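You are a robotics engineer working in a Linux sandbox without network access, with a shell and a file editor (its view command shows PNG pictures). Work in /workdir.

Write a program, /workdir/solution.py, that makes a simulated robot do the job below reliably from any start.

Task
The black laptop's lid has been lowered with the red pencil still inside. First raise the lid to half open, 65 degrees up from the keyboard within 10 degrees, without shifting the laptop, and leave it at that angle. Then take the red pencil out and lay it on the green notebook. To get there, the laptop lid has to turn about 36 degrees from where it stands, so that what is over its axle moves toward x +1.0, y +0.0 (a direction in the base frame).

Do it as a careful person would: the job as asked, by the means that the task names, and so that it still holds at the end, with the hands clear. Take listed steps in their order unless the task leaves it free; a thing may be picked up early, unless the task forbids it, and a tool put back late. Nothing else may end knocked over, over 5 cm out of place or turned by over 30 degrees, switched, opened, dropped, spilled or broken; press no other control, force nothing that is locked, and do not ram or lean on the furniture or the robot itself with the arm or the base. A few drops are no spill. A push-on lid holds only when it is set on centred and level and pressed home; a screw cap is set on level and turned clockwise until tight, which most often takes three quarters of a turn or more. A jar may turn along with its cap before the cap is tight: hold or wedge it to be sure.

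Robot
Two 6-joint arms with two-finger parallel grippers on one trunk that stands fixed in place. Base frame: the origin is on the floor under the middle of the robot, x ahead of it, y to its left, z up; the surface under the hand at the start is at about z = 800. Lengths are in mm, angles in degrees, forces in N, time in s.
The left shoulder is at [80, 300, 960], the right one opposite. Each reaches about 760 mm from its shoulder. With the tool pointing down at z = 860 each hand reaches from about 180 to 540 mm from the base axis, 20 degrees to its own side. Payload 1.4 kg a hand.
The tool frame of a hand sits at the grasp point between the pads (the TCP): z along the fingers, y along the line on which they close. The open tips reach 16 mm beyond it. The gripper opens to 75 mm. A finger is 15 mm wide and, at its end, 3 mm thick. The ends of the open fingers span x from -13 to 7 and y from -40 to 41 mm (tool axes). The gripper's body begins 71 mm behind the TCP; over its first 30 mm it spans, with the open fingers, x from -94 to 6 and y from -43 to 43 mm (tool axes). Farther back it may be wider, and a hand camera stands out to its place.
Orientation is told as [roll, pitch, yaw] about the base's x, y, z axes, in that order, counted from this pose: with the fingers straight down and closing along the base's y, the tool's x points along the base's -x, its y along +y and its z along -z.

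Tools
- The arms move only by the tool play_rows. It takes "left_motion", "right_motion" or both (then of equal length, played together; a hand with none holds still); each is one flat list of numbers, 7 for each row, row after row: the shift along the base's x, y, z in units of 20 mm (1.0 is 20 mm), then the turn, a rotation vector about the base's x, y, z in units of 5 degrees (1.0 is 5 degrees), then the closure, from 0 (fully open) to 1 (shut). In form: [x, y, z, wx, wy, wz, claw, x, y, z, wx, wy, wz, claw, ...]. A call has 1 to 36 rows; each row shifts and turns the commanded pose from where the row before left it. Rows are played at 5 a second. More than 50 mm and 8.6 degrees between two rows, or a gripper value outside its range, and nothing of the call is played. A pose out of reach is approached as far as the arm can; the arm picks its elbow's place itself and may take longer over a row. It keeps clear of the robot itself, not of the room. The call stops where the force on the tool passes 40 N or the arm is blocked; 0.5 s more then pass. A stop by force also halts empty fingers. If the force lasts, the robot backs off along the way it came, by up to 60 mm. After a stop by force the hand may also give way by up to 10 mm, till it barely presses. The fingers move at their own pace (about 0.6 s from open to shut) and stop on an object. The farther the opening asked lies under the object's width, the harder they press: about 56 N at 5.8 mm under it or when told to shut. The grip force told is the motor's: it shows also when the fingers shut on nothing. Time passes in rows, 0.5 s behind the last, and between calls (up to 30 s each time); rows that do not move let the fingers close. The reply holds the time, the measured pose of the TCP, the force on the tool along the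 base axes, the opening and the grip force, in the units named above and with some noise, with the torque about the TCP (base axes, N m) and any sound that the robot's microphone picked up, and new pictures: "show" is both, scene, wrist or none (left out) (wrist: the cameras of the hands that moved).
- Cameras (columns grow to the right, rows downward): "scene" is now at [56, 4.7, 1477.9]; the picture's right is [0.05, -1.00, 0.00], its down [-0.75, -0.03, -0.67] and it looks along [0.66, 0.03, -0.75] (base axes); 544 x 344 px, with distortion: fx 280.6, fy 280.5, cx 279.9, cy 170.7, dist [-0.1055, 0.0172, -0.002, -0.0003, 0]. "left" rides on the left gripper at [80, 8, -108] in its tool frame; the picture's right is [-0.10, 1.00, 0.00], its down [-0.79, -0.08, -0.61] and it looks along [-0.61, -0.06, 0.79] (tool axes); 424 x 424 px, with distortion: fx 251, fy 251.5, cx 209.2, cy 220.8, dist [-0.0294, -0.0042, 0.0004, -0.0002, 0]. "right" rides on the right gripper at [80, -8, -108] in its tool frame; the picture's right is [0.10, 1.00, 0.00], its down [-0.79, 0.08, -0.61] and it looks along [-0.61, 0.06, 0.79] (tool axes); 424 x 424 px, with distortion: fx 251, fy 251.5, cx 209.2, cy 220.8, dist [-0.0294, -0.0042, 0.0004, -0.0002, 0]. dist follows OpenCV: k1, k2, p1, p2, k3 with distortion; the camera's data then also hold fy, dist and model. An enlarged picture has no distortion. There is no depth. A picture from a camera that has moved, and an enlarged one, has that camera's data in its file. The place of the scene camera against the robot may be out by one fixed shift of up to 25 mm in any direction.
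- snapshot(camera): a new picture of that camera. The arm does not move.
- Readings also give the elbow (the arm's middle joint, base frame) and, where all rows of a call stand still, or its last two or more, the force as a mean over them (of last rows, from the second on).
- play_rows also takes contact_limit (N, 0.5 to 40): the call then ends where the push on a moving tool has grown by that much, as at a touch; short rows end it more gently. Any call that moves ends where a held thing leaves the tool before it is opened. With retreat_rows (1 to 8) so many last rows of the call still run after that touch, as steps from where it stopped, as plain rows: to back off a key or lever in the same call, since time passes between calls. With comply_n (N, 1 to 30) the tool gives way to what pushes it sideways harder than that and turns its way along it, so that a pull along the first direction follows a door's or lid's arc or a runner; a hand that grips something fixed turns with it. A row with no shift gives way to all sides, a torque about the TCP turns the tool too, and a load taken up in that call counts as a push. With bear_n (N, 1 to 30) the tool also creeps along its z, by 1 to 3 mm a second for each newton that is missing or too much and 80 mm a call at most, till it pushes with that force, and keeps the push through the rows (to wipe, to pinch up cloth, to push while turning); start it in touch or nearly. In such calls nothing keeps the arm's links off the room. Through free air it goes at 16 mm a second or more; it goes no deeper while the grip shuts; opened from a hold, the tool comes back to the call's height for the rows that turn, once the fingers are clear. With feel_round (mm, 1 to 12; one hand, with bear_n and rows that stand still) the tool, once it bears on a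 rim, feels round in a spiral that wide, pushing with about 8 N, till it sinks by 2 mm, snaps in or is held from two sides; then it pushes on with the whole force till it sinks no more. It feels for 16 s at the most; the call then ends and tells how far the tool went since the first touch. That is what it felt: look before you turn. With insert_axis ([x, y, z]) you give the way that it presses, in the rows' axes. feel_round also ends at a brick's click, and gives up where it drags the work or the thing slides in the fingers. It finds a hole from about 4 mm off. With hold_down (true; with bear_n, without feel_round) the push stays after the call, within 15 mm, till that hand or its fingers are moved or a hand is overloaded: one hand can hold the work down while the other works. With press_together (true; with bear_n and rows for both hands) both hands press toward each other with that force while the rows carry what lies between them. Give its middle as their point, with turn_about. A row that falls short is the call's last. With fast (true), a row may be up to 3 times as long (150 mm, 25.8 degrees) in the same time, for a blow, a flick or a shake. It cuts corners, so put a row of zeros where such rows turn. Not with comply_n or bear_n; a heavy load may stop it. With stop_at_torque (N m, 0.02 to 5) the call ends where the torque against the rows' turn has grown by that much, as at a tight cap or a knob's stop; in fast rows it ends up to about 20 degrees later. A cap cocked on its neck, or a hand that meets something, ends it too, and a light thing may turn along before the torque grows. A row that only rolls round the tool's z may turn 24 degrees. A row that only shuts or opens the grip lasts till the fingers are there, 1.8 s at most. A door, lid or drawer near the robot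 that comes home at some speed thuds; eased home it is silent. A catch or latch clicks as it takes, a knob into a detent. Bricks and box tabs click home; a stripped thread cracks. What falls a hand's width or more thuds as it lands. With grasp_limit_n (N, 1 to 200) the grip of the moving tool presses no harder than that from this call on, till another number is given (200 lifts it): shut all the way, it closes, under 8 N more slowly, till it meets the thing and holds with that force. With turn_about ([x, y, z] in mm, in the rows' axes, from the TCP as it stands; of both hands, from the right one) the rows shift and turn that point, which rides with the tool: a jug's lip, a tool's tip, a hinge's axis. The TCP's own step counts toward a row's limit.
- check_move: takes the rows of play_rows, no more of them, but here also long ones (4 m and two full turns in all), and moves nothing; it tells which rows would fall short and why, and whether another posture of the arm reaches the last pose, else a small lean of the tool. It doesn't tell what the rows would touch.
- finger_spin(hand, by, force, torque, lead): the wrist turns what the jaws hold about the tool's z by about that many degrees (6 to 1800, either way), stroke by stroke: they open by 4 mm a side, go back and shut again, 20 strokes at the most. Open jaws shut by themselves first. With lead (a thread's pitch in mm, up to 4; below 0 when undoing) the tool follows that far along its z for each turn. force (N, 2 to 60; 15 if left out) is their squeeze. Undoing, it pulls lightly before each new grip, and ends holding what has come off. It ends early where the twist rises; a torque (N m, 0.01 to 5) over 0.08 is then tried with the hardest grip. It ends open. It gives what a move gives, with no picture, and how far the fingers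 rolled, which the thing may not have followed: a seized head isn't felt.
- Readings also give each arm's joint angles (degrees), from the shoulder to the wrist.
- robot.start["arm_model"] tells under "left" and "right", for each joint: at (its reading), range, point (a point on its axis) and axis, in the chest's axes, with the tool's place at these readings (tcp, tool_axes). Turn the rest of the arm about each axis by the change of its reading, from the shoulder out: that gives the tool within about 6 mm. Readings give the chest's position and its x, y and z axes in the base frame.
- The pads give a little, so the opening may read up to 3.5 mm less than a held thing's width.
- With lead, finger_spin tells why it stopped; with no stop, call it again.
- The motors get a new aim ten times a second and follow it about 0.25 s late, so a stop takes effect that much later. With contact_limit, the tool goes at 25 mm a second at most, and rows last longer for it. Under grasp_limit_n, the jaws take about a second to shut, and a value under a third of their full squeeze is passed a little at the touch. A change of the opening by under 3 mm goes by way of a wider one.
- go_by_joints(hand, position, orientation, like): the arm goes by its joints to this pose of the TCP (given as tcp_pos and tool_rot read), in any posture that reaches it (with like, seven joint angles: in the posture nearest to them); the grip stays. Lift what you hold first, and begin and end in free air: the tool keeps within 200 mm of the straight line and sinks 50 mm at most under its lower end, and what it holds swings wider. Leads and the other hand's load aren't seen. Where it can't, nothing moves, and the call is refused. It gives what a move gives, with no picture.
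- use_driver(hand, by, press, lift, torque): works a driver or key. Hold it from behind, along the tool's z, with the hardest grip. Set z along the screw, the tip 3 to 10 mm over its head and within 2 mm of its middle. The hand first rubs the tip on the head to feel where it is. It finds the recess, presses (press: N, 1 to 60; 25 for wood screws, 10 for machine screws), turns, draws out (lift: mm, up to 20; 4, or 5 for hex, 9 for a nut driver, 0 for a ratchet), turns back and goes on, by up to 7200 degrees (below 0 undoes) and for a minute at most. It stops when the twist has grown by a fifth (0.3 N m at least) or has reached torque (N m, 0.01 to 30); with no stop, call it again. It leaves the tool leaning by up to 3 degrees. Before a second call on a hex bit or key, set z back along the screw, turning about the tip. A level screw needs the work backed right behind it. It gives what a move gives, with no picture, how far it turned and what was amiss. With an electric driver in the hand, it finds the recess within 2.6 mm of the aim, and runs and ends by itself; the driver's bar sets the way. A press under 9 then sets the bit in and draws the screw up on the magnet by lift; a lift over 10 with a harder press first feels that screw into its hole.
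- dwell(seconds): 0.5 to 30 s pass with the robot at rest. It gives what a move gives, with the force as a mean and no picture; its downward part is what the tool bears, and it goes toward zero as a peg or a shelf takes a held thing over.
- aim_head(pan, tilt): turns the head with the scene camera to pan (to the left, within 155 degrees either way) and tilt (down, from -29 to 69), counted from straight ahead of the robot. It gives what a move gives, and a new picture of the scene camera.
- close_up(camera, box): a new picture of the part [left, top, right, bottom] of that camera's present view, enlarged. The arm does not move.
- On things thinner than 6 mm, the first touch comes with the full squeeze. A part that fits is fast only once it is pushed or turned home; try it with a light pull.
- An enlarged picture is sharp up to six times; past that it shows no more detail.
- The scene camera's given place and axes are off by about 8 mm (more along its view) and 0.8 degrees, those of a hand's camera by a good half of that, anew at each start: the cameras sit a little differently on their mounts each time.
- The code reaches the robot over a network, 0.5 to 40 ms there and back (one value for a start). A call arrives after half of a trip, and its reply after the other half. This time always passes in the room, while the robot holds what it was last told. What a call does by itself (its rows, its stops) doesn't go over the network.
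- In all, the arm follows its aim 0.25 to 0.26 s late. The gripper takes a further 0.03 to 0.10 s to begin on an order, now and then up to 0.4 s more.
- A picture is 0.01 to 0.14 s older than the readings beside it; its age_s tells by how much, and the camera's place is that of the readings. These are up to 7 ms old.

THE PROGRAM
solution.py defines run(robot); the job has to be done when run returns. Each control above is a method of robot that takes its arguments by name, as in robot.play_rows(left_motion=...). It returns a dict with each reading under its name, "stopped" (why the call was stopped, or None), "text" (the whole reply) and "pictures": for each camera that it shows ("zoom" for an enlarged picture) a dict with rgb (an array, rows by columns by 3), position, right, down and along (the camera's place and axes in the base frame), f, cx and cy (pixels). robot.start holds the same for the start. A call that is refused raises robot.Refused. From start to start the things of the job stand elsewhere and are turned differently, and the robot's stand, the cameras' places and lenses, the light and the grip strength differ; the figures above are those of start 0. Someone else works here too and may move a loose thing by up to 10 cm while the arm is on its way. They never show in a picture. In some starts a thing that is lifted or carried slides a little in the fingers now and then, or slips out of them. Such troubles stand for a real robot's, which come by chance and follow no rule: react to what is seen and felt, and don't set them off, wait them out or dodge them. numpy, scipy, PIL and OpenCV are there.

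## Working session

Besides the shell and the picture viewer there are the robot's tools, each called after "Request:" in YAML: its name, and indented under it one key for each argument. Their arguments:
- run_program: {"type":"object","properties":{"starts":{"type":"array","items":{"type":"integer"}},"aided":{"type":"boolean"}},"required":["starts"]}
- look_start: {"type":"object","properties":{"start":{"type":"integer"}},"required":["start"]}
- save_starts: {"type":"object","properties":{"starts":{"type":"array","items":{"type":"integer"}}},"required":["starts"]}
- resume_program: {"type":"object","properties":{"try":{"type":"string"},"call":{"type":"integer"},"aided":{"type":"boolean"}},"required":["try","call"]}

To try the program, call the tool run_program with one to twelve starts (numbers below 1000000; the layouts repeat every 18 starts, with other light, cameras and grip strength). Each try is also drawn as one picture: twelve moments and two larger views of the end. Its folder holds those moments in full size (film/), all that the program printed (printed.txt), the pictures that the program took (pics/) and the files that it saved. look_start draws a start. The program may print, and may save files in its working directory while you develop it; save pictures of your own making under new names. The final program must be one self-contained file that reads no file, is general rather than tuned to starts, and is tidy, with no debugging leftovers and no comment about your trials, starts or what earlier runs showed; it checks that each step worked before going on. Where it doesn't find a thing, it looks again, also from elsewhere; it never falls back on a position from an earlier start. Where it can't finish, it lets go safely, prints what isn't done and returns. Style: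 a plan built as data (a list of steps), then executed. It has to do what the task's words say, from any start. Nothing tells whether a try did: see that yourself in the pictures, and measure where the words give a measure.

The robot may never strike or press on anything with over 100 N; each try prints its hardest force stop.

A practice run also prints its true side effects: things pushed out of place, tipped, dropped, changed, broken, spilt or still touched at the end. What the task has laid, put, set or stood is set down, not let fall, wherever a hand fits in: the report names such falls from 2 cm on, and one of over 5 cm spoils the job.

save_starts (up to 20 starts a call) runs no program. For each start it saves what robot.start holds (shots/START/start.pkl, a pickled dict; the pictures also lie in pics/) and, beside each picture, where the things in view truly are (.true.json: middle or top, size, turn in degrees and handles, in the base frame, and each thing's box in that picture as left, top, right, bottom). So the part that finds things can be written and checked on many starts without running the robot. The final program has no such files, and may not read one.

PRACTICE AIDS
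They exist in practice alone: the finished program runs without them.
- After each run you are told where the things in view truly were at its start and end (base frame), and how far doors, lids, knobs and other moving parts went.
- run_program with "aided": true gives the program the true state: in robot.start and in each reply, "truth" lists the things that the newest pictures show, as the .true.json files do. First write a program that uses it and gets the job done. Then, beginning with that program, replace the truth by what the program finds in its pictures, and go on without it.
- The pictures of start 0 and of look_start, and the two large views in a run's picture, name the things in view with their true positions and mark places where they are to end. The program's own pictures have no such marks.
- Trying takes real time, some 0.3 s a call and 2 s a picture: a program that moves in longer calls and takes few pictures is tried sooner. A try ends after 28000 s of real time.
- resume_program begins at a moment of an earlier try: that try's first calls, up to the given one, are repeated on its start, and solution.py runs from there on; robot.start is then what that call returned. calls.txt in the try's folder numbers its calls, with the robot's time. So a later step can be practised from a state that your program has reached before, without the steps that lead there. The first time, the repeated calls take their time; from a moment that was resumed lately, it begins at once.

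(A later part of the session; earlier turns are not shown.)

View /workdir/runs/015_start3026/film.png

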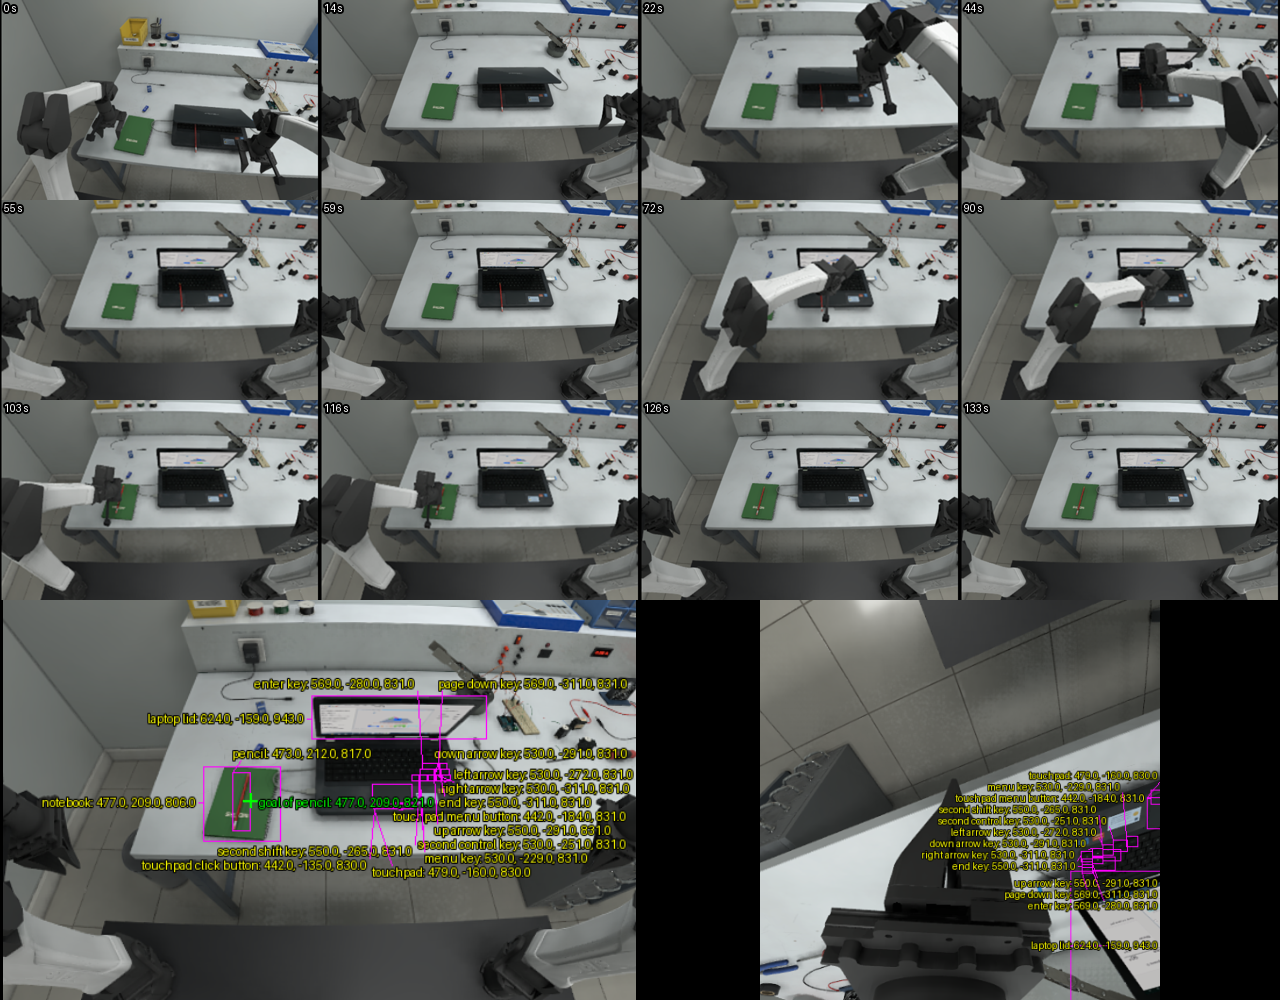

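Request:
run_program:
  starts: [10089,11098,12107,13116,14125,15134,16143,17152,18161]

```text
start 10089: the program ran to its end; ended at 134 s after 84 calls; force stops 0; side effects: none; picture: runs/016_start10089/film.png
truly, at the start (base frame, mm): laptop lid middle [567.0, -160.0, 896.0], turned to 29.0 degrees (shut 0.0, open 130.0); pencil middle [480.0, -88.0, 834.0], turned 0.0 degrees; notebook middle [440.0, 200.0, 806.0], turned -72.0 degrees; touchpad menu button middle [442.0, -184.0, 831.0], slid to -0.0 (shut 0.0, open 1.0); touchpad click button middle [442.0, -136.0, 830.0], slid to -0.0 (shut 0.0, open 1.0); touchpad middle [479.0, -160.0, 830.0], slid to -0.0 (shut 0.0, open 0.0); down arrow key middle [530.0, -291.0, 831.0], slid to -0.0 (shut 0.0, open 2.0); right arrow key middle [530.0, -311.0, 831.0], slid to -0.0 (shut 0.0, open 2.0); left arrow key middle [530.0, -272.0, 831.0], slid to -0.0 (shut 0.0, open 2.0); second control key middle [530.0, -251.0, 831.0], slid to -0.0 (shut 0.0, open 2.0); menu key middle [530.0, -229.0, 831.0], slid to -0.0 (shut 0.0, open 2.0); second alt key middle [530.0, -209.0, 830.0], slid to -0.0 (shut 0.0, open 2.0); up arrow key middle [550.0, -291.0, 831.0], slid to -0.0 (shut 0.0, open 2.0); end key middle [550.0, -311.0, 831.0], slid to -0.0 (shut 0.0, open 2.0); second shift key middle [550.0, -265.0, 831.0], slid to -0.0 (shut 0.0, open 2.0); slash key middle [550.0, -239.0, 831.0], slid to -0.0 (shut 0.0, open 2.0)
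truly, at the end (base frame, mm): laptop lid middle [624.0, -159.0, 943.0], turned to 64.1 degrees (shut 0.0, open 130.0); pencil middle [444.0, 199.0, 817.0], turned 34.0 degrees; notebook middle [440.0, 200.0, 806.0], turned -72.0 degrees; right arrow key middle [530.0, -311.0, 831.0], slid to -0.0 (shut 0.0, open 2.0); down arrow key middle [530.0, -291.0, 831.0], slid to -0.0 (shut 0.0, open 2.0); touchpad menu button middle [442.0, -184.0, 831.0], slid to -0.0 (shut 0.0, open 1.0); end key middle [550.0, -311.0, 831.0], slid to -0.0 (shut 0.0, open 2.0); left arrow key middle [530.0, -272.0, 831.0], slid to -0.0 (shut 0.0, open 2.0); up arrow key middle [550.0, -291.0, 831.0], slid to -0.0 (shut 0.0, open 2.0); second control key middle [530.0, -251.0, 831.0], slid to -0.0 (shut 0.0, open 2.0); page down key middle [569.0, -311.0, 831.0], slid to -0.0 (shut 0.0, open 2.0); second shift key middle [550.0, -265.0, 831.0], slid to -0.0 (shut 0.0, open 2.0); menu key middle [530.0, -229.0, 831.0], slid to -0.0 (shut 0.0, open 2.0); enter key middle [569.0, -280.0, 831.0], slid to -0.0 (shut 0.0, open 2.0); page up key middle [588.0, -311.0, 831.0], slid to -0.0 (shut 0.0, open 2.0); touchpad click button middle [442.0, -135.0, 830.0], slid to -0.0 (shut 0.0, open 1.0)
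truly, parts that move: laptop lid turns from 0 (shut) to 130 (open) degrees: 29 at the start, 29 to 64.3 on the way, 64.1 at the end; touchpad menu button slides from 0 (shut) to 1 (open) mm: -0 at the start, -0 to -0 on the way, -0 at the end; touchpad click button slides from 0 (shut) to 1 (open) mm: -0 at the start, -0 to -0 on the way, -0 at the end; touchpad slides from 0 (shut) to 0 (open) mm: -0 at the start, -0 to -0 on the way, -0 at the end; down arrow key slides from 0 (shut) to 2 (open) mm: -0 at the start, -0 to -0 on the way, -0 at the end; right arrow key slides from 0 (shut) to 2 (open) mm: -0 at the start, -0 to -0 on the way, -0 at the end; left arrow key slides from 0 (shut) to 2 (open) mm: -0 at the start, -0 to -0 on the way, -0 at the end; second control key slides from 0 (shut) to 2 (open) mm: -0 at the start, -0 to -0 on the way, -0 at the end
Done: the lid stands at 64 degrees and the pencil lies on the notebook.

start 11098: the program ran to its end; ended at 131 s after 80 calls; force stops 0; side effects: none; picture: runs/016_start11098/film.png
truly, at the start (base frame, mm): laptop lid middle [517.0, -160.0, 897.0], turned to 29.2 degrees (shut 0.0, open 130.0); pencil middle [429.0, -88.0, 834.0], turned 0.0 degrees; notebook middle [434.0, 169.0, 806.0], turned -96.0 degrees; touchpad menu button middle [392.0, -184.0, 831.0], slid to -0.0 (shut 0.0, open 1.0); right arrow key middle [480.0, -311.0, 831.0], slid to -0.0 (shut 0.0, open 2.0); down arrow key middle [480.0, -291.0, 831.0], slid to -0.0 (shut 0.0, open 2.0); left arrow key middle [480.0, -272.0, 831.0], slid to -0.0 (shut 0.0, open 2.0); second control key middle [480.0, -251.0, 831.0], slid to -0.0 (shut 0.0, open 2.0); touchpad click button middle [392.0, -136.0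, 830.0], slid to -0.0 (shut 0.0, open 1.0); touchpad middle [429.0, -160.0, 830.0], slid to -0.0 (shut 0.0, open 0.0); menu key middle [480.0, -229.0, 831.0], slid to -0.0 (shut 0.0, open 2.0); up arrow key middle [500.0, -291.0, 831.0], slid to -0.0 (shut 0.0, open 2.0); second alt key middle [480.0, -209.0, 830.0], slid to -0.0 (shut 0.0, open 2.0); second shift key middle [500.0, -265.0, 831.0], slid to -0.0 (shut 0.0, open 2.0); slash key middle [500.0, -239.0, 831.0], slid to -0.0 (shut 0.0, open 2.0); full stop key middle [500.0, -220.0, 831.0], slid to -0.0 (shut 0.0, open 2.0)
truly, at the end (base frame, mm): laptop lid middle [574.0, -159.0, 943.0], turned to 64.0 degrees (shut 0.0, open 130.0); pencil middle [426.0, 165.0, 817.0], turned 8.0 degrees; notebook middle [434.0, 169.0, 806.0], turned -96.0 degrees; right arrow key middle [480.0, -311.0, 831.0], slid to -0.0 (shut 0.0, open 2.0); down arrow key middle [480.0, -291.0, 831.0], slid to -0.0 (shut 0.0, open 2.0); end key middle [500.0, -311.0, 831.0], slid to -0.0 (shut 0.0, open 2.0); left arrow key middle [480.0, -272.0, 831.0], slid to -0.0 (shut 0.0, open 2.0); up arrow key middle [500.0, -291.0, 831.0], slid to -0.0 (shut 0.0, open 2.0); page down key middle [519.0, -311.0, 831.0], slid to -0.0 (shut 0.0, open 2.0); touchpad menu button middle [392.0, -184.0, 831.0], slid to -0.0 (shut 0.0, open 1.0); second control key middle [480.0, -251.0, 831.0], slid to -0.0 (shut 0.0, open 2.0); second shift key middle [500.0, -265.0, 831.0], slid to -0.0 (shut 0.0, open 2.0); memory card middle [560.0, -394.0, 821.0], turned 0.0 degrees; page up key middle [538.0, -311.0, 831.0], slid to -0.0 (shut 0.0, open 2.0); enter key middle [519.0, -280.0, 831.0], slid to -0.0 (shut 0.0, open 2.0); card reader middle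 [560.0, -375.0, 821.0], turned 0.0 degrees
truly, parts that move: laptop lid turns from 0 (shut) to 130 (open) degrees: 29.2 at the start, 29.2 to 64.2 on the way, 64 at the end; touchpad menu button slides from 0 (shut) to 1 (open) mm: -0 at the start, -0 to -0 on the way, -0 at the end; right arrow key slides from 0 (shut) to 2 (open) mm: -0 at the start, -0 to -0 on the way, -0 at the end; down arrow key slides from 0 (shut) to 2 (open) mm: -0 at the start, -0 to -0 on the way, -0 at the end; left arrow key slides from 0 (shut) to 2 (open) mm: -0 at the start, -0 to -0 on the way, -0 at the end; second control key slides from 0 (shut) to 2 (open) mm: -0 at the start, -0 to -0 on the way, -0 at the end; touchpad click button slides from 0 (shut) to 1 (open) mm: -0 at the start, -0 to -0 on the way, -0 at the end; touchpad slides from 0 (shut) to 0 (open) mm: -0 at the start, -0 to -0 on the way, -0 at the end
Done: the lid stands at 64 degrees and the pencil lies on the notebook.

start 12107: the program ran to its end; ended at 128 s after 80 calls; force stops 0; side effects: none; picture: runs/016_start12107/film.png
truly, at the start (base frame, mm): laptop lid middle [567.0, -210.0, 896.0], turned to 29.0 degrees (shut 0.0, open 130.0); pencil middle [480.0, -138.0, 834.0], turned 0.0 degrees; notebook middle [416.0, 158.0, 806.0], turned -171.0 degrees; touchpad menu button middle [442.0, -234.0, 831.0], slid to -0.0 (shut 0.0, open 1.0); touchpad click button middle [442.0, -186.0, 830.0], slid to -0.0 (shut 0.0, open 1.0); touchpad middle [479.0, -210.0, 830.0], slid to -0.0 (shut 0.0, open 0.0); second control key middle [530.0, -301.0, 831.0], slid to -0.0 (shut 0.0, open 2.0); left arrow key middle [530.0, -322.0, 831.0], slid to -0.0 (shut 0.0, open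 2.0); menu key middle [530.0, -279.0, 831.0], slid to -0.0 (shut 0.0, open 2.0); down arrow key middle [530.0, -341.0, 831.0], slid to -0.0 (shut 0.0, open 2.0); second alt key middle [530.0, -259.0, 830.0], slid to -0.0 (shut 0.0, open 2.0); second shift key middle [550.0, -315.0, 831.0], slid to -0.0 (shut 0.0, open 2.0); full stop key middle [550.0, -270.0, 831.0], slid to -0.0 (shut 0.0, open 2.0); space bar middle [530.0, -198.0, 830.0], slid to -0.0 (shut 0.0, open 2.0); comma key middle [550.0, -251.0, 831.0], slid to -0.0 (shut 0.0, open 2.0); letter m key middle [550.0, -232.0, 830.0], slid to -0.0 (shut 0.0, open 2.0)
truly, at the end (base frame, mm): laptop lid middle [623.0, -210.0, 943.0], turned to 63.6 degrees (shut 0.0, open 130.0); pencil middle [414.0, 150.0, 817.0], turned 99.0 degrees; notebook middle [416.0, 158.0, 806.0], turned -171.0 degrees; touchpad menu button middle [442.0, -234.0, 831.0], slid to -0.0 (shut 0.0, open 1.0); right arrow key middle [530.0, -361.0, 831.0], slid to -0.0 (shut 0.0, open 2.0); down arrow key middle [530.0, -341.0, 831.0], slid to -0.0 (shut 0.0, open 2.0); left arrow key middle [530.0, -322.0, 831.0], slid to -0.0 (shut 0.0, open 2.0); end key middle [550.0, -361.0, 831.0], slid to -0.0 (shut 0.0, open 2.0); second control key middle [530.0, -301.0, 831.0], slid to -0.0 (shut 0.0, open 2.0); up arrow key middle [550.0, -341.0, 831.0], slid to -0.0 (shut 0.0, open 2.0); touchpad click button middle [442.0, -186.0, 830.0], slid to -0.0 (shut 0.0, open 1.0); menu key middle [530.0, -279.0, 831.0], slid to -0.0 (shut 0.0, open 2.0); second shift key middle [550.0, -315.0, 831.0], slid to -0.0 (shut 0.0, open 2.0); touchpad middle [479.0, -210.0, 830.0], slid to -0.0 (shut 0.0, open 0.0); page down key middle [569.0,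 -361.0, 831.0], slid to -0.0 (shut 0.0, open 2.0); second alt key middle [530.0, -259.0, 830.0], slid to -0.0 (shut 0.0, open 2.0)
truly, parts that move: laptop lid turns from 0 (shut) to 130 (open) degrees: 29 at the start, 29 to 63.7 on the way, 63.6 at the end; touchpad menu button slides from 0 (shut) to 1 (open) mm: -0 at the start, -0 to -0 on the way, -0 at the end; touchpad click button slides from 0 (shut) to 1 (open) mm: -0 at the start, -0 to -0 on the way, -0 at the end; touchpad slides from 0 (shut) to 0 (open) mm: -0 at the start, -0 to -0 on the way, -0 at the end; second control key slides from 0 (shut) to 2 (open) mm: -0 at the start, -0 to -0 on the way, -0 at the end; left arrow key slides from 0 (shut) to 2 (open) mm: -0 at the start, -0 to -0 on the way, -0 at the end; menu key slides from 0 (shut) to 2 (open) mm: -0 at the start, -0 to -0 on the way, -0 at the end; down arrow key slides from 0 (shut) to 2 (open) mm: -0 at the start, -0 to -0 on the way, -0 at the end
Done: the lid stands at 63 degrees and the pencil lies on the notebook.

start 13116: the program ran to its end; ended at 131 s after 81 calls; force stops 0; side effects: none; picture: runs/016_start13116/film.png
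truly, at the start (base frame, mm): laptop lid middle [517.0, -210.0, 897.0], turned to 29.2 degrees (shut 0.0, open 130.0); pencil middle [430.0, -138.0, 834.0], turned 0.0 degrees; notebook middle [470.0, 159.0, 806.0], turned 6.0 degrees; touchpad menu button middle [392.0, -234.0, 831.0], slid to -0.0 (shut 0.0, open 1.0); touchpad click button middle [392.0, -186.0, 830.0], slid to -0.0 (shut 0.0, open 1.0); touchpad middle [429.0, -210.0, 830.0], slid to -0.0 (shut 0.0, open 0.0); second control key middle [480.0, -301.0, 831.0], slid to -0.0 (shut 0.0, open 2.0); left arrow key middle [480.0, -322.0, 831.0], slid to -0.0 (shut 0.0, open 2.0); menu key middle [480.0, -279.0, 831.0], slid to -0.0 (shut 0.0, open 2.0); down arrow key middle [480.0, -341.0, 831.0], slid to -0.0 (shut 0.0, open 2.0); second alt key middle [480.0, -259.0, 830.0], slid to -0.0 (shut 0.0, open 2.0); right arrow key middle [480.0, -361.0, 831.0], slid to -0.0 (shut 0.0, open 2.0); second shift key middle [500.0, -315.0, 831.0], slid to -0.0 (shut 0.0, open 2.0); slash key middle [500.0, -289.0, 831.0], slid to -0.0 (shut 0.0, open 2.0); full stop key middle [500.0, -270.0, 831.0], slid to -0.0 (shut 0.0, open 2.0); up arrow key middle [500.0, -341.0, 831.0], slid to -0.0 (shut 0.0, open 2.0)
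truly, at the end (base frame, mm): laptop lid middle [573.0, -209.0, 943.0], turned to 63.6 degrees (shut 0.0, open 130.0); pencil middle [469.0, 158.0, 817.0], turned 81.0 degrees; notebook middle [470.0, 159.0, 806.0], turned 6.0 degrees; touchpad menu button middle [392.0, -234.0, 831.0], slid to -0.0 (shut 0.0, open 1.0); right arrow key middle [480.0, -361.0, 831.0], slid to -0.0 (shut 0.0, open 2.0); down arrow key middle [480.0, -341.0, 831.0], slid to -0.0 (shut 0.0, open 2.0); left arrow key middle [480.0, -322.0, 831.0], slid to -0.0 (shut 0.0, open 2.0); end key middle [499.0, -361.0, 831.0], slid to -0.0 (shut 0.0, open 2.0); second control key middle [480.0, -301.0, 831.0], slid to -0.0 (shut 0.0, open 2.0); up arrow key middle [499.0, -341.0, 831.0], slid to -0.0 (shut 0.0, open 2.0); touchpad click button middle [392.0, -185.0, 830.0], slid to -0.0 (shut 0.0, open 1.0); menu key middle [480.0, -279.0, 831.0], slid to -0.0 (shut 0.0, open 2.0); second shift key middle [500.0, -315.0, 831.0], slid to -0.0 (shut 0.0, open 2.0); touchpad middle [429.0, -210.0, 831.0], slid to -0.0 (shut 0.0, open 0.0); page down key middle [518.0, -361.0, 831.0], slid to -0.0 (shut 0.0, open 2.0); second alt key middle [480.0, -259.0, 831.0], slid to -0.0 (shut 0.0, open 2.0)
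truly, parts that move: laptop lid turns from 0 (shut) to 130 (open) degrees: 29.2 at the start, 29.2 to 63.9 on the way, 63.6 at the end; touchpad menu button slides from 0 (shut) to 1 (open) mm: -0 at the start, -0 to -0 on the way, -0 at the end; touchpad click button slides from 0 (shut) to 1 (open) mm: -0 at the start, -0 to -0 on the way, -0 at the end; touchpad slides from 0 (shut) to 0 (open) mm: -0 at the start, -0 to -0 on the way, -0 at the end; second control key slides from 0 (shut) to 2 (open) mm: -0 at the start, -0 to -0 on the way, -0 at the end; left arrow key slides from 0 (shut) to 2 (open) mm: -0 at the start, -0 to -0 on the way, -0 at the end; menu key slides from 0 (shut) to 2 (open) mm: -0 at the start, -0 to -0 on the way, -0 at the end; down arrow key slides from 0 (shut) to 2 (open) mm: -0 at the start, -0 to -0 on the way, -0 at the end
Done: the lid stands at 64 degrees and the pencil lies on the notebook.

start 14125: the program ran to its end; ended at 128 s after 81 calls; force stops 0; side effects: none; picture: runs/016_start14125/film.png
truly, at the start (base frame, mm): laptop lid middle [567.0, -160.0, 897.0], turned to 29.2 degrees (shut 0.0, open 130.0); pencil middle [479.0, -88.0, 834.0], turned 0.0 degrees; notebook middle [470.0, 184.0, 806.0], turned -96.0 degrees; touchpad menu button middle [442.0, -184.0, 831.0], slid to -0.0 (shut 0.0, open 1.0); touchpad click button middle [442.0, -136.0, 830.0], slid to -0.0 (shut 0.0, open 1.0); touchpad middle [479.0, -160.0, 830.0], slid to -0.0 (shut 0.0, open 0.0); down arrow key middle [530.0, -291.0, 831.0], slid to -0.0 (shut 0.0, open 2.0); right arrow key middle [530.0, -311.0, 831.0], slid to -0.0 (shut 0.0, open 2.0); left arrow key middle [530.0, -272.0, 831.0], slid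 to -0.0 (shut 0.0, open 2.0); second control key middle [530.0, -251.0, 831.0], slid to -0.0 (shut 0.0, open 2.0); menu key middle [530.0, -229.0, 831.0], slid to -0.0 (shut 0.0, open 2.0); second alt key middle [530.0, -209.0, 830.0], slid to -0.0 (shut 0.0, open 2.0); second shift key middle [550.0, -265.0, 831.0], slid to -0.0 (shut 0.0, open 2.0); space bar middle [530.0, -148.0, 830.0], slid to -0.0 (shut 0.0, open 2.0); flat usb plug middle [495.0, 46.0, 818.0], turned 180.0 degrees; laptop middle [549.0, -160.0, 817.0], turned -90.0 degrees
truly, at the end (base frame, mm): laptop lid middle [624.0, -160.0, 944.0], turned to 64.2 degrees (shut 0.0, open 130.0); pencil middle [466.0, 183.0, 817.0], turned -5.0 degrees; notebook middle [470.0, 184.0, 806.0], turned -95.0 degrees; right arrow key middle [530.0, -311.0, 831.0], slid to -0.0 (shut 0.0, open 2.0); down arrow key middle [530.0, -291.0, 831.0], slid to -0.0 (shut 0.0, open 2.0); touchpad menu button middle [442.0, -184.0, 831.0], slid to -0.0 (shut 0.0, open 1.0); end key middle [549.0, -311.0, 831.0], slid to -0.0 (shut 0.0, open 2.0); left arrow key middle [530.0, -272.0, 831.0], slid to -0.0 (shut 0.0, open 2.0); up arrow key middle [550.0, -291.0, 831.0], slid to -0.0 (shut 0.0, open 2.0); second control key middle [530.0, -251.0, 831.0], slid to -0.0 (shut 0.0, open 2.0); page down key middle [568.0, -311.0, 831.0], slid to -0.0 (shut 0.0, open 2.0); second shift key middle [550.0, -265.0, 831.0], slid to -0.0 (shut 0.0, open 2.0); menu key middle [530.0, -229.0, 831.0], slid to -0.0 (shut 0.0, open 2.0); enter key middle [569.0, -280.0, 831.0], slid to -0.0 (shut 0.0, open 2.0); page up key middle [587.0, -311.0, 831.0], slid to -0.0 (shut 0.0, open 2.0); touchpad click button middle [442.0, -136.0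, 830.0], slid to -0.0 (shut 0.0, open 1.0)
truly, parts that move: laptop lid turns from 0 (shut) to 130 (open) degrees: 29.2 at the start, 29.2 to 64.3 on the way, 64.2 at the end; touchpad menu button slides from 0 (shut) to 1 (open) mm: -0 at the start, -0 to -0 on the way, -0 at the end; touchpad click button slides from 0 (shut) to 1 (open) mm: -0 at the start, -0 to -0 on the way, -0 at the end; touchpad slides from 0 (shut) to 0 (open) mm: -0 at the start, -0 to -0 on the way, -0 at the end; down arrow key slides from 0 (shut) to 2 (open) mm: -0 at the start, -0 to -0 on the way, -0 at the end; right arrow key slides from 0 (shut) to 2 (open) mm: -0 at the start, -0 to -0 on the way, -0 at the end; left arrow key slides from 0 (shut) to 2 (open) mm: -0 at the start, -0 to -0 on the way, -0 at the end; second control key slides from 0 (shut) to 2 (open) mm: -0 at the start, -0 to -0 on the way, -0 at the end
Done: the lid stands at 64 degrees and the pencil lies on the notebook.

start 15134: the program ran to its end; ended at 130 s after 80 calls; force stops 0; side effects: none; picture: runs/016_start15134/film.png
truly, at the start (base frame, mm): laptop lid middle [567.0, -160.0, 897.0], turned to 29.2 degrees (shut 0.0, open 130.0); pencil middle [479.0, -88.0, 834.0], turned 0.0 degrees; notebook middle [474.0, 164.0, 806.0], turned -89.0 degrees; touchpad menu button middle [442.0, -184.0, 831.0], slid to -0.0 (shut 0.0, open 1.0); touchpad click button middle [442.0, -136.0, 830.0], slid to -0.0 (shut 0.0, open 1.0); touchpad middle [479.0, -160.0, 830.0], slid to -0.0 (shut 0.0, open 0.0); down arrow key middle [530.0, -291.0, 831.0], slid to -0.0 (shut 0.0, open 2.0); right arrow key middle [530.0, -311.0, 831.0], slid to -0.0 (shut 0.0, open 2.0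); left arrow key middle [530.0, -272.0, 831.0], slid to -0.0 (shut 0.0, open 2.0); second control key middle [530.0, -251.0, 831.0], slid to -0.0 (shut 0.0, open 2.0); menu key middle [530.0, -229.0, 831.0], slid to -0.0 (shut 0.0, open 2.0); second alt key middle [530.0, -209.0, 830.0], slid to -0.0 (shut 0.0, open 2.0); up arrow key middle [550.0, -291.0, 831.0], slid to -0.0 (shut 0.0, open 2.0); second shift key middle [550.0, -265.0, 831.0], slid to -0.0 (shut 0.0, open 2.0); slash key middle [550.0, -239.0, 831.0], slid to -0.0 (shut 0.0, open 2.0); full stop key middle [550.0, -220.0, 831.0], slid to -0.0 (shut 0.0, open 2.0)
truly, at the end (base frame, mm): laptop lid middle [625.0, -159.0, 944.0], turned to 64.4 degrees (shut 0.0, open 130.0); pencil middle [470.0, 160.0, 817.0], turned 16.0 degrees; notebook middle [474.0, 164.0, 806.0], turned -89.0 degrees; right arrow key middle [530.0, -311.0, 831.0], slid to -0.0 (shut 0.0, open 2.0); down arrow key middle [530.0, -291.0, 831.0], slid to -0.0 (shut 0.0, open 2.0); end key middle [550.0, -311.0, 831.0], slid to -0.0 (shut 0.0, open 2.0); left arrow key middle [530.0, -272.0, 831.0], slid to -0.0 (shut 0.0, open 2.0); touchpad menu button middle [442.0, -184.0, 831.0], slid to -0.0 (shut 0.0, open 1.0); up arrow key middle [550.0, -291.0, 831.0], slid to -0.0 (shut 0.0, open 2.0); page down key middle [569.0, -311.0, 831.0], slid to -0.0 (shut 0.0, open 2.0); second control key middle [530.0, -251.0, 831.0], slid to -0.0 (shut 0.0, open 2.0); second shift key middle [550.0, -265.0, 831.0], slid to -0.0 (shut 0.0, open 2.0); memory card middle [610.0, -394.0, 821.0], turned 0.0 degrees; menu key middle [530.0, -229.0, 831.0], slid to -0.0 (shut 0.0, open 2.0); enter key middle [569.0, -280.0, 831.0], slid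 to -0.0 (shut 0.0, open 2.0); page up key middle [588.0, -311.0, 831.0], slid to -0.0 (shut 0.0, open 2.0)
truly, parts that move: laptop lid turns from 0 (shut) to 130 (open) degrees: 29.2 at the start, 29.2 to 64.5 on the way, 64.4 at the end; touchpad menu button slides from 0 (shut) to 1 (open) mm: -0 at the start, -0 to -0 on the way, -0 at the end; touchpad click button slides from 0 (shut) to 1 (open) mm: -0 at the start, -0 to -0 on the way, -0 at the end; touchpad slides from 0 (shut) to 0 (open) mm: -0 at the start, -0 to -0 on the way, -0 at the end; down arrow key slides from 0 (shut) to 2 (open) mm: -0 at the start, -0 to -0 on the way, -0 at the end; right arrow key slides from 0 (shut) to 2 (open) mm: -0 at the start, -0 to -0 on the way, -0 at the end; left arrow key slides from 0 (shut) to 2 (open) mm: -0 at the start, -0 to -0 on the way, -0 at the end; second control key slides from 0 (shut) to 2 (open) mm: -0 at the start, -0 to -0 on the way, -0 at the end
Done: the lid stands at 64 degrees and the pencil lies on the notebook.

start 16143: the program ran to its end; ended at 130 s after 81 calls; force stops 0; side effects: none; picture: runs/016_start16143/film.png
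truly, at the start (base frame, mm): laptop lid middle [567.0, -210.0, 896.0], turned to 29.0 degrees (shut 0.0, open 130.0); pencil middle [480.0, -138.0, 834.0], turned 0.0 degrees; notebook middle [421.0, 129.0, 806.0], turned 88.0 degrees; touchpad menu button middle [442.0, -234.0, 831.0], slid to -0.0 (shut 0.0, open 1.0); touchpad click button middle [442.0, -186.0, 830.0], slid to -0.0 (shut 0.0, open 1.0); touchpad middle [479.0, -210.0, 830.0], slid to -0.0 (shut 0.0, open 0.0); second control key middle [530.0, -301.0, 831.0], slid to -0.0 (shut 0.0, open 2.0); left arrow key middle [530.0, -322.0, 831.0], slid to -0.0 (shut 0.0, open 2.0); menu key middle [530.0, -279.0, 831.0], slid to -0.0 (shut 0.0, open 2.0); down arrow key middle [530.0, -341.0, 831.0], slid to -0.0 (shut 0.0, open 2.0); second alt key middle [530.0, -259.0, 830.0], slid to -0.0 (shut 0.0, open 2.0); right arrow key middle [530.0, -361.0, 831.0], slid to -0.0 (shut 0.0, open 2.0); second shift key middle [550.0, -315.0, 831.0], slid to -0.0 (shut 0.0, open 2.0); slash key middle [550.0, -289.0, 831.0], slid to -0.0 (shut 0.0, open 2.0); full stop key middle [550.0, -270.0, 831.0], slid to -0.0 (shut 0.0, open 2.0); space bar middle [530.0, -198.0, 830.0], slid to -0.0 (shut 0.0, open 2.0)
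truly, at the end (base frame, mm): laptop lid middle [624.0, -210.0, 944.0], turned to 63.9 degrees (shut 0.0, open 130.0); pencil middle [416.0, 134.0, 817.0], turned -2.0 degrees; notebook middle [421.0, 129.0, 806.0], turned 88.0 degrees; touchpad menu button middle [442.0, -234.0, 831.0], slid to -0.0 (shut 0.0, open 1.0); right arrow key middle [530.0, -361.0, 831.0], slid to -0.0 (shut 0.0, open 2.0); down arrow key middle [530.0, -341.0, 831.0], slid to -0.0 (shut 0.0, open 2.0); left arrow key middle [530.0, -322.0, 831.0], slid to -0.0 (shut 0.0, open 2.0); end key middle [550.0, -361.0, 831.0], slid to -0.0 (shut 0.0, open 2.0); second control key middle [530.0, -301.0, 831.0], slid to -0.0 (shut 0.0, open 2.0); up arrow key middle [550.0, -341.0, 831.0], slid to -0.0 (shut 0.0, open 2.0); touchpad click button middle [442.0, -186.0, 830.0], slid to -0.0 (shut 0.0, open 1.0); menu key middle [530.0, -279.0, 831.0], slid to -0.0 (shut 0.0, open 2.0); touchpad middle [479.0, -210.0, 830.0], slid to -0.0 (shut 0.0, open 0.0); second shift key middle [550.0, -315.0, 831.0], slid to -0.0 (shut 0.0, open 2.0); page down key middle [569.0, -361.0, 831.0], slid to -0.0 (shut 0.0, open 2.0); second alt key middle [530.0, -259.0, 830.0], slid to -0.0 (shut 0.0, open 2.0)
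truly, parts that move: laptop lid turns from 0 (shut) to 130 (open) degrees: 29 at the start, 29 to 64.1 on the way, 63.9 at the end; touchpad menu button slides from 0 (shut) to 1 (open) mm: -0 at the start, -0 to -0 on the way, -0 at the end; touchpad click button slides from 0 (shut) to 1 (open) mm: -0 at the start, -0 to -0 on the way, -0 at the end; touchpad slides from 0 (shut) to 0 (open) mm: -0 at the start, -0 to -0 on the way, -0 at the end; second control key slides from 0 (shut) to 2 (open) mm: -0 at the start, -0 to -0 on the way, -0 at the end; left arrow key slides from 0 (shut) to 2 (open) mm: -0 at the start, -0 to -0 on the way, -0 at the end; menu key slides from 0 (shut) to 2 (open) mm: -0 at the start, -0 to -0 on the way, -0 at the end; down arrow key slides from 0 (shut) to 2 (open) mm: -0 at the start, -0 to -0 on the way, -0 at the end
Done: the lid stands at 64 degrees and the pencil lies on the notebook.

start 17152: the program ran to its end; ended at 133 s after 82 calls; force stops 0; side effects: none; picture: runs/016_start17152/film.png
truly, at the start (base frame, mm): laptop lid middle [517.0, -210.0, 897.0], turned to 29.2 degrees (shut 0.0, open 130.0); pencil middle [429.0, -138.0, 834.0], turned 0.0 degrees; notebook middle [437.0, 152.0, 806.0], turned 75.0 degrees; touchpad menu button middle [392.0, -234.0, 831.0], slid to -0.0 (shut 0.0, open 1.0); touchpad click button middle [392.0, -186.0, 830.0], slid to -0.0 (shut 0.0, open 1.0); touchpad middle [429.0, -210.0, 830.0], slid to -0.0 (shut 0.0, open 0.0); second control key middle [480.0, -301.0, 831.0], slid to -0.0 (shut 0.0, open 2.0); menu key middle [480.0, -279.0, 831.0], slid to -0.0 (shut 0.0, open 2.0); left arrow key middle [480.0, -322.0, 831.0], slid to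 -0.0 (shut 0.0, open 2.0); down arrow key middle [480.0, -341.0, 831.0], slid to -0.0 (shut 0.0, open 2.0); second alt key middle [480.0, -259.0, 830.0], slid to -0.0 (shut 0.0, open 2.0); right arrow key middle [480.0, -361.0, 831.0], slid to -0.0 (shut 0.0, open 2.0); full stop key middle [500.0, -270.0, 831.0], slid to -0.0 (shut 0.0, open 2.0); comma key middle [500.0, -251.0, 831.0], slid to -0.0 (shut 0.0, open 2.0); space bar middle [480.0, -198.0, 830.0], slid to -0.0 (shut 0.0, open 2.0); letter m key middle [500.0, -232.0, 830.0], slid to -0.0 (shut 0.0, open 2.0)
truly, at the end (base frame, mm): laptop lid middle [573.0, -209.0, 943.0], turned to 63.6 degrees (shut 0.0, open 130.0); pencil middle [434.0, 157.0, 817.0], turned 15.0 degrees; notebook middle [437.0, 152.0, 806.0], turned 75.0 degrees; touchpad menu button middle [392.0, -234.0, 831.0], slid to -0.0 (shut 0.0, open 1.0); right arrow key middle [480.0, -361.0, 831.0], slid to -0.0 (shut 0.0, open 2.0); down arrow key middle [480.0, -341.0, 831.0], slid to -0.0 (shut 0.0, open 2.0); left arrow key middle [480.0, -322.0, 831.0], slid to -0.0 (shut 0.0, open 2.0); end key middle [500.0, -361.0, 831.0], slid to -0.0 (shut 0.0, open 2.0); second control key middle [480.0, -301.0, 831.0], slid to -0.0 (shut 0.0, open 2.0); up arrow key middle [500.0, -341.0, 831.0], slid to -0.0 (shut 0.0, open 2.0); touchpad click button middle [392.0, -186.0, 830.0], slid to -0.0 (shut 0.0, open 1.0); menu key middle [480.0, -279.0, 831.0], slid to -0.0 (shut 0.0, open 2.0); second shift key middle [500.0, -315.0, 831.0], slid to -0.0 (shut 0.0, open 2.0); touchpad middle [429.0, -210.0, 830.0], slid to -0.0 (shut 0.0, open 0.0); page down key middle [519.0, -361.0, 831.0], slid to -0.0 (shut 0.0, open 2.0); second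 alt key middle [480.0, -259.0, 830.0], slid to -0.0 (shut 0.0, open 2.0)
truly, parts that move: laptop lid turns from 0 (shut) to 130 (open) degrees: 29.2 at the start, 29.2 to 63.8 on the way, 63.6 at the end; touchpad menu button slides from 0 (shut) to 1 (open) mm: -0 at the start, -0 to -0 on the way, -0 at the end; touchpad click button slides from 0 (shut) to 1 (open) mm: -0 at the start, -0 to -0 on the way, -0 at the end; touchpad slides from 0 (shut) to 0 (open) mm: -0 at the start, -0 to -0 on the way, -0 at the end; second control key slides from 0 (shut) to 2 (open) mm: -0 at the start, -0 to -0 on the way, -0 at the end; menu key slides from 0 (shut) to 2 (open) mm: -0 at the start, -0 to -0 on the way, -0 at the end; left arrow key slides from 0 (shut) to 2 (open) mm: -0 at the start, -0 to -0 on the way, -0 at the end; down arrow key slides from 0 (shut) to 2 (open) mm: -0 at the start, -0 to -0 on the way, -0 at the end
Done: the lid stands at 64 degrees and the pencil lies on the notebook.

start 18161: the program ran to its end; ended at 136 s after 84 calls; force stops 0; side effects: none; picture: runs/016_start18161/film.png
truly, at the start (base frame, mm): laptop lid middle [567.0, -160.0, 896.0], turned to 29.0 degrees (shut 0.0, open 130.0); pencil middle [480.0, -88.0, 834.0], turned 0.0 degrees; notebook middle [447.0, 192.0, 806.0], turned -77.0 degrees; touchpad menu button middle [442.0, -184.0, 831.0], slid to -0.0 (shut 0.0, open 1.0); touchpad click button middle [442.0, -136.0, 830.0], slid to -0.0 (shut 0.0, open 1.0); right arrow key middle [530.0, -311.0, 831.0], slid to -0.0 (shut 0.0, open 2.0); down arrow key middle [530.0, -291.0, 831.0], slid to -0.0 (shut 0.0, open 2.0); touchpad middle [479.0, -160.0, 830.0], slid to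 -0.0 (shut 0.0, open 0.0); left arrow key middle [530.0, -272.0, 831.0], slid to -0.0 (shut 0.0, open 2.0); second control key middle [530.0, -251.0, 831.0], slid to -0.0 (shut 0.0, open 2.0); menu key middle [530.0, -229.0, 831.0], slid to -0.0 (shut 0.0, open 2.0); second alt key middle [530.0, -209.0, 830.0], slid to -0.0 (shut 0.0, open 2.0); end key middle [550.0, -311.0, 831.0], slid to -0.0 (shut 0.0, open 2.0); up arrow key middle [550.0, -291.0, 831.0], slid to -0.0 (shut 0.0, open 2.0); second shift key middle [550.0, -265.0, 831.0], slid to -0.0 (shut 0.0, open 2.0); slash key middle [550.0, -239.0, 831.0], slid to -0.0 (shut 0.0, open 2.0)
truly, at the end (base frame, mm): laptop lid middle [624.0, -159.0, 943.0], turned to 64.0 degrees (shut 0.0, open 130.0); pencil middle [442.0, 190.0, 817.0], turned 29.0 degrees; notebook middle [447.0, 191.0, 806.0], turned -77.0 degrees; right arrow key middle [530.0, -311.0, 831.0], slid to -0.0 (shut 0.0, open 2.0); down arrow key middle [530.0, -291.0, 831.0], slid to -0.0 (shut 0.0, open 2.0); touchpad menu button middle [442.0, -184.0, 831.0], slid to -0.0 (shut 0.0, open 1.0); end key middle [549.0, -311.0, 831.0], slid to -0.0 (shut 0.0, open 2.0); left arrow key middle [530.0, -272.0, 831.0], slid to -0.0 (shut 0.0, open 2.0); up arrow key middle [550.0, -291.0, 831.0], slid to -0.0 (shut 0.0, open 2.0); second control key middle [530.0, -251.0, 831.0], slid to -0.0 (shut 0.0, open 2.0); page down key middle [568.0, -311.0, 831.0], slid to -0.0 (shut 0.0, open 2.0); second shift key middle [550.0, -265.0, 831.0], slid to -0.0 (shut 0.0, open 2.0); menu key middle [530.0, -229.0, 831.0], slid to -0.0 (shut 0.0, open 2.0); enter key middle [569.0, -280.0, 831.0], slid to -0.0 (shut 0.0, open 2.0); touchpad click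 button middle [442.0, -135.0, 830.0], slid to -0.0 (shut 0.0, open 1.0); page up key middle [587.0, -311.0, 831.0], slid to -0.0 (shut 0.0, open 2.0)
truly, parts that move: laptop lid turns from 0 (shut) to 130 (open) degrees: 29 at the start, 29 to 64.2 on the way, 64 at the end; touchpad menu button slides from 0 (shut) to 1 (open) mm: -0 at the start, -0 to -0 on the way, -0 at the end; touchpad click button slides from 0 (shut) to 1 (open) mm: -0 at the start, -0 to -0 on the way, -0 at the end; right arrow key slides from 0 (shut) to 2 (open) mm: -0 at the start, -0 to -0 on the way, -0 at the end; down arrow key slides from 0 (shut) to 2 (open) mm: -0 at the start, -0 to -0 on the way, -0 at the end; touchpad slides from 0 (shut) to 0 (open) mm: -0 at the start, -0 to -0 on the way, -0 at the end; left arrow key slides from 0 (shut) to 2 (open) mm: -0 at the start, -0 to -0 on the way, -0 at the end; second control key slides from 0 (shut) to 2 (open) mm: -0 at the start, -0 to -0 on the way, -0 at the end
Done: the lid stands at 64 degrees and the pencil lies on the notebook.
```

```bash
cd /workdir && md5sum solution.py w/core.py && python3 -m py_compile solution.py && wc -l solution.py && grep -nE "open\(|pickle|truth|imwrite|np\.load|np\.save" solution.py; ls runs | tail -25
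```

```text
ed6bb06342c825f1518e4291eb215b84  solution.py
ed6bb06342c825f1518e4291eb215b84  w/core.py
961 solution.py
013_start60
013_start61
014_start62
014_start63
014_start64
014_start65
014_start67
015_start1008
015_start2017
015_start3026
015_start4035
015_start5044
015_start6053
015_start7062
015_start8071
015_start9080
016_start10089
016_start11098
016_start12107
016_start13116
016_start14125
016_start15134
016_start16143
016_start17152
016_start18161
```

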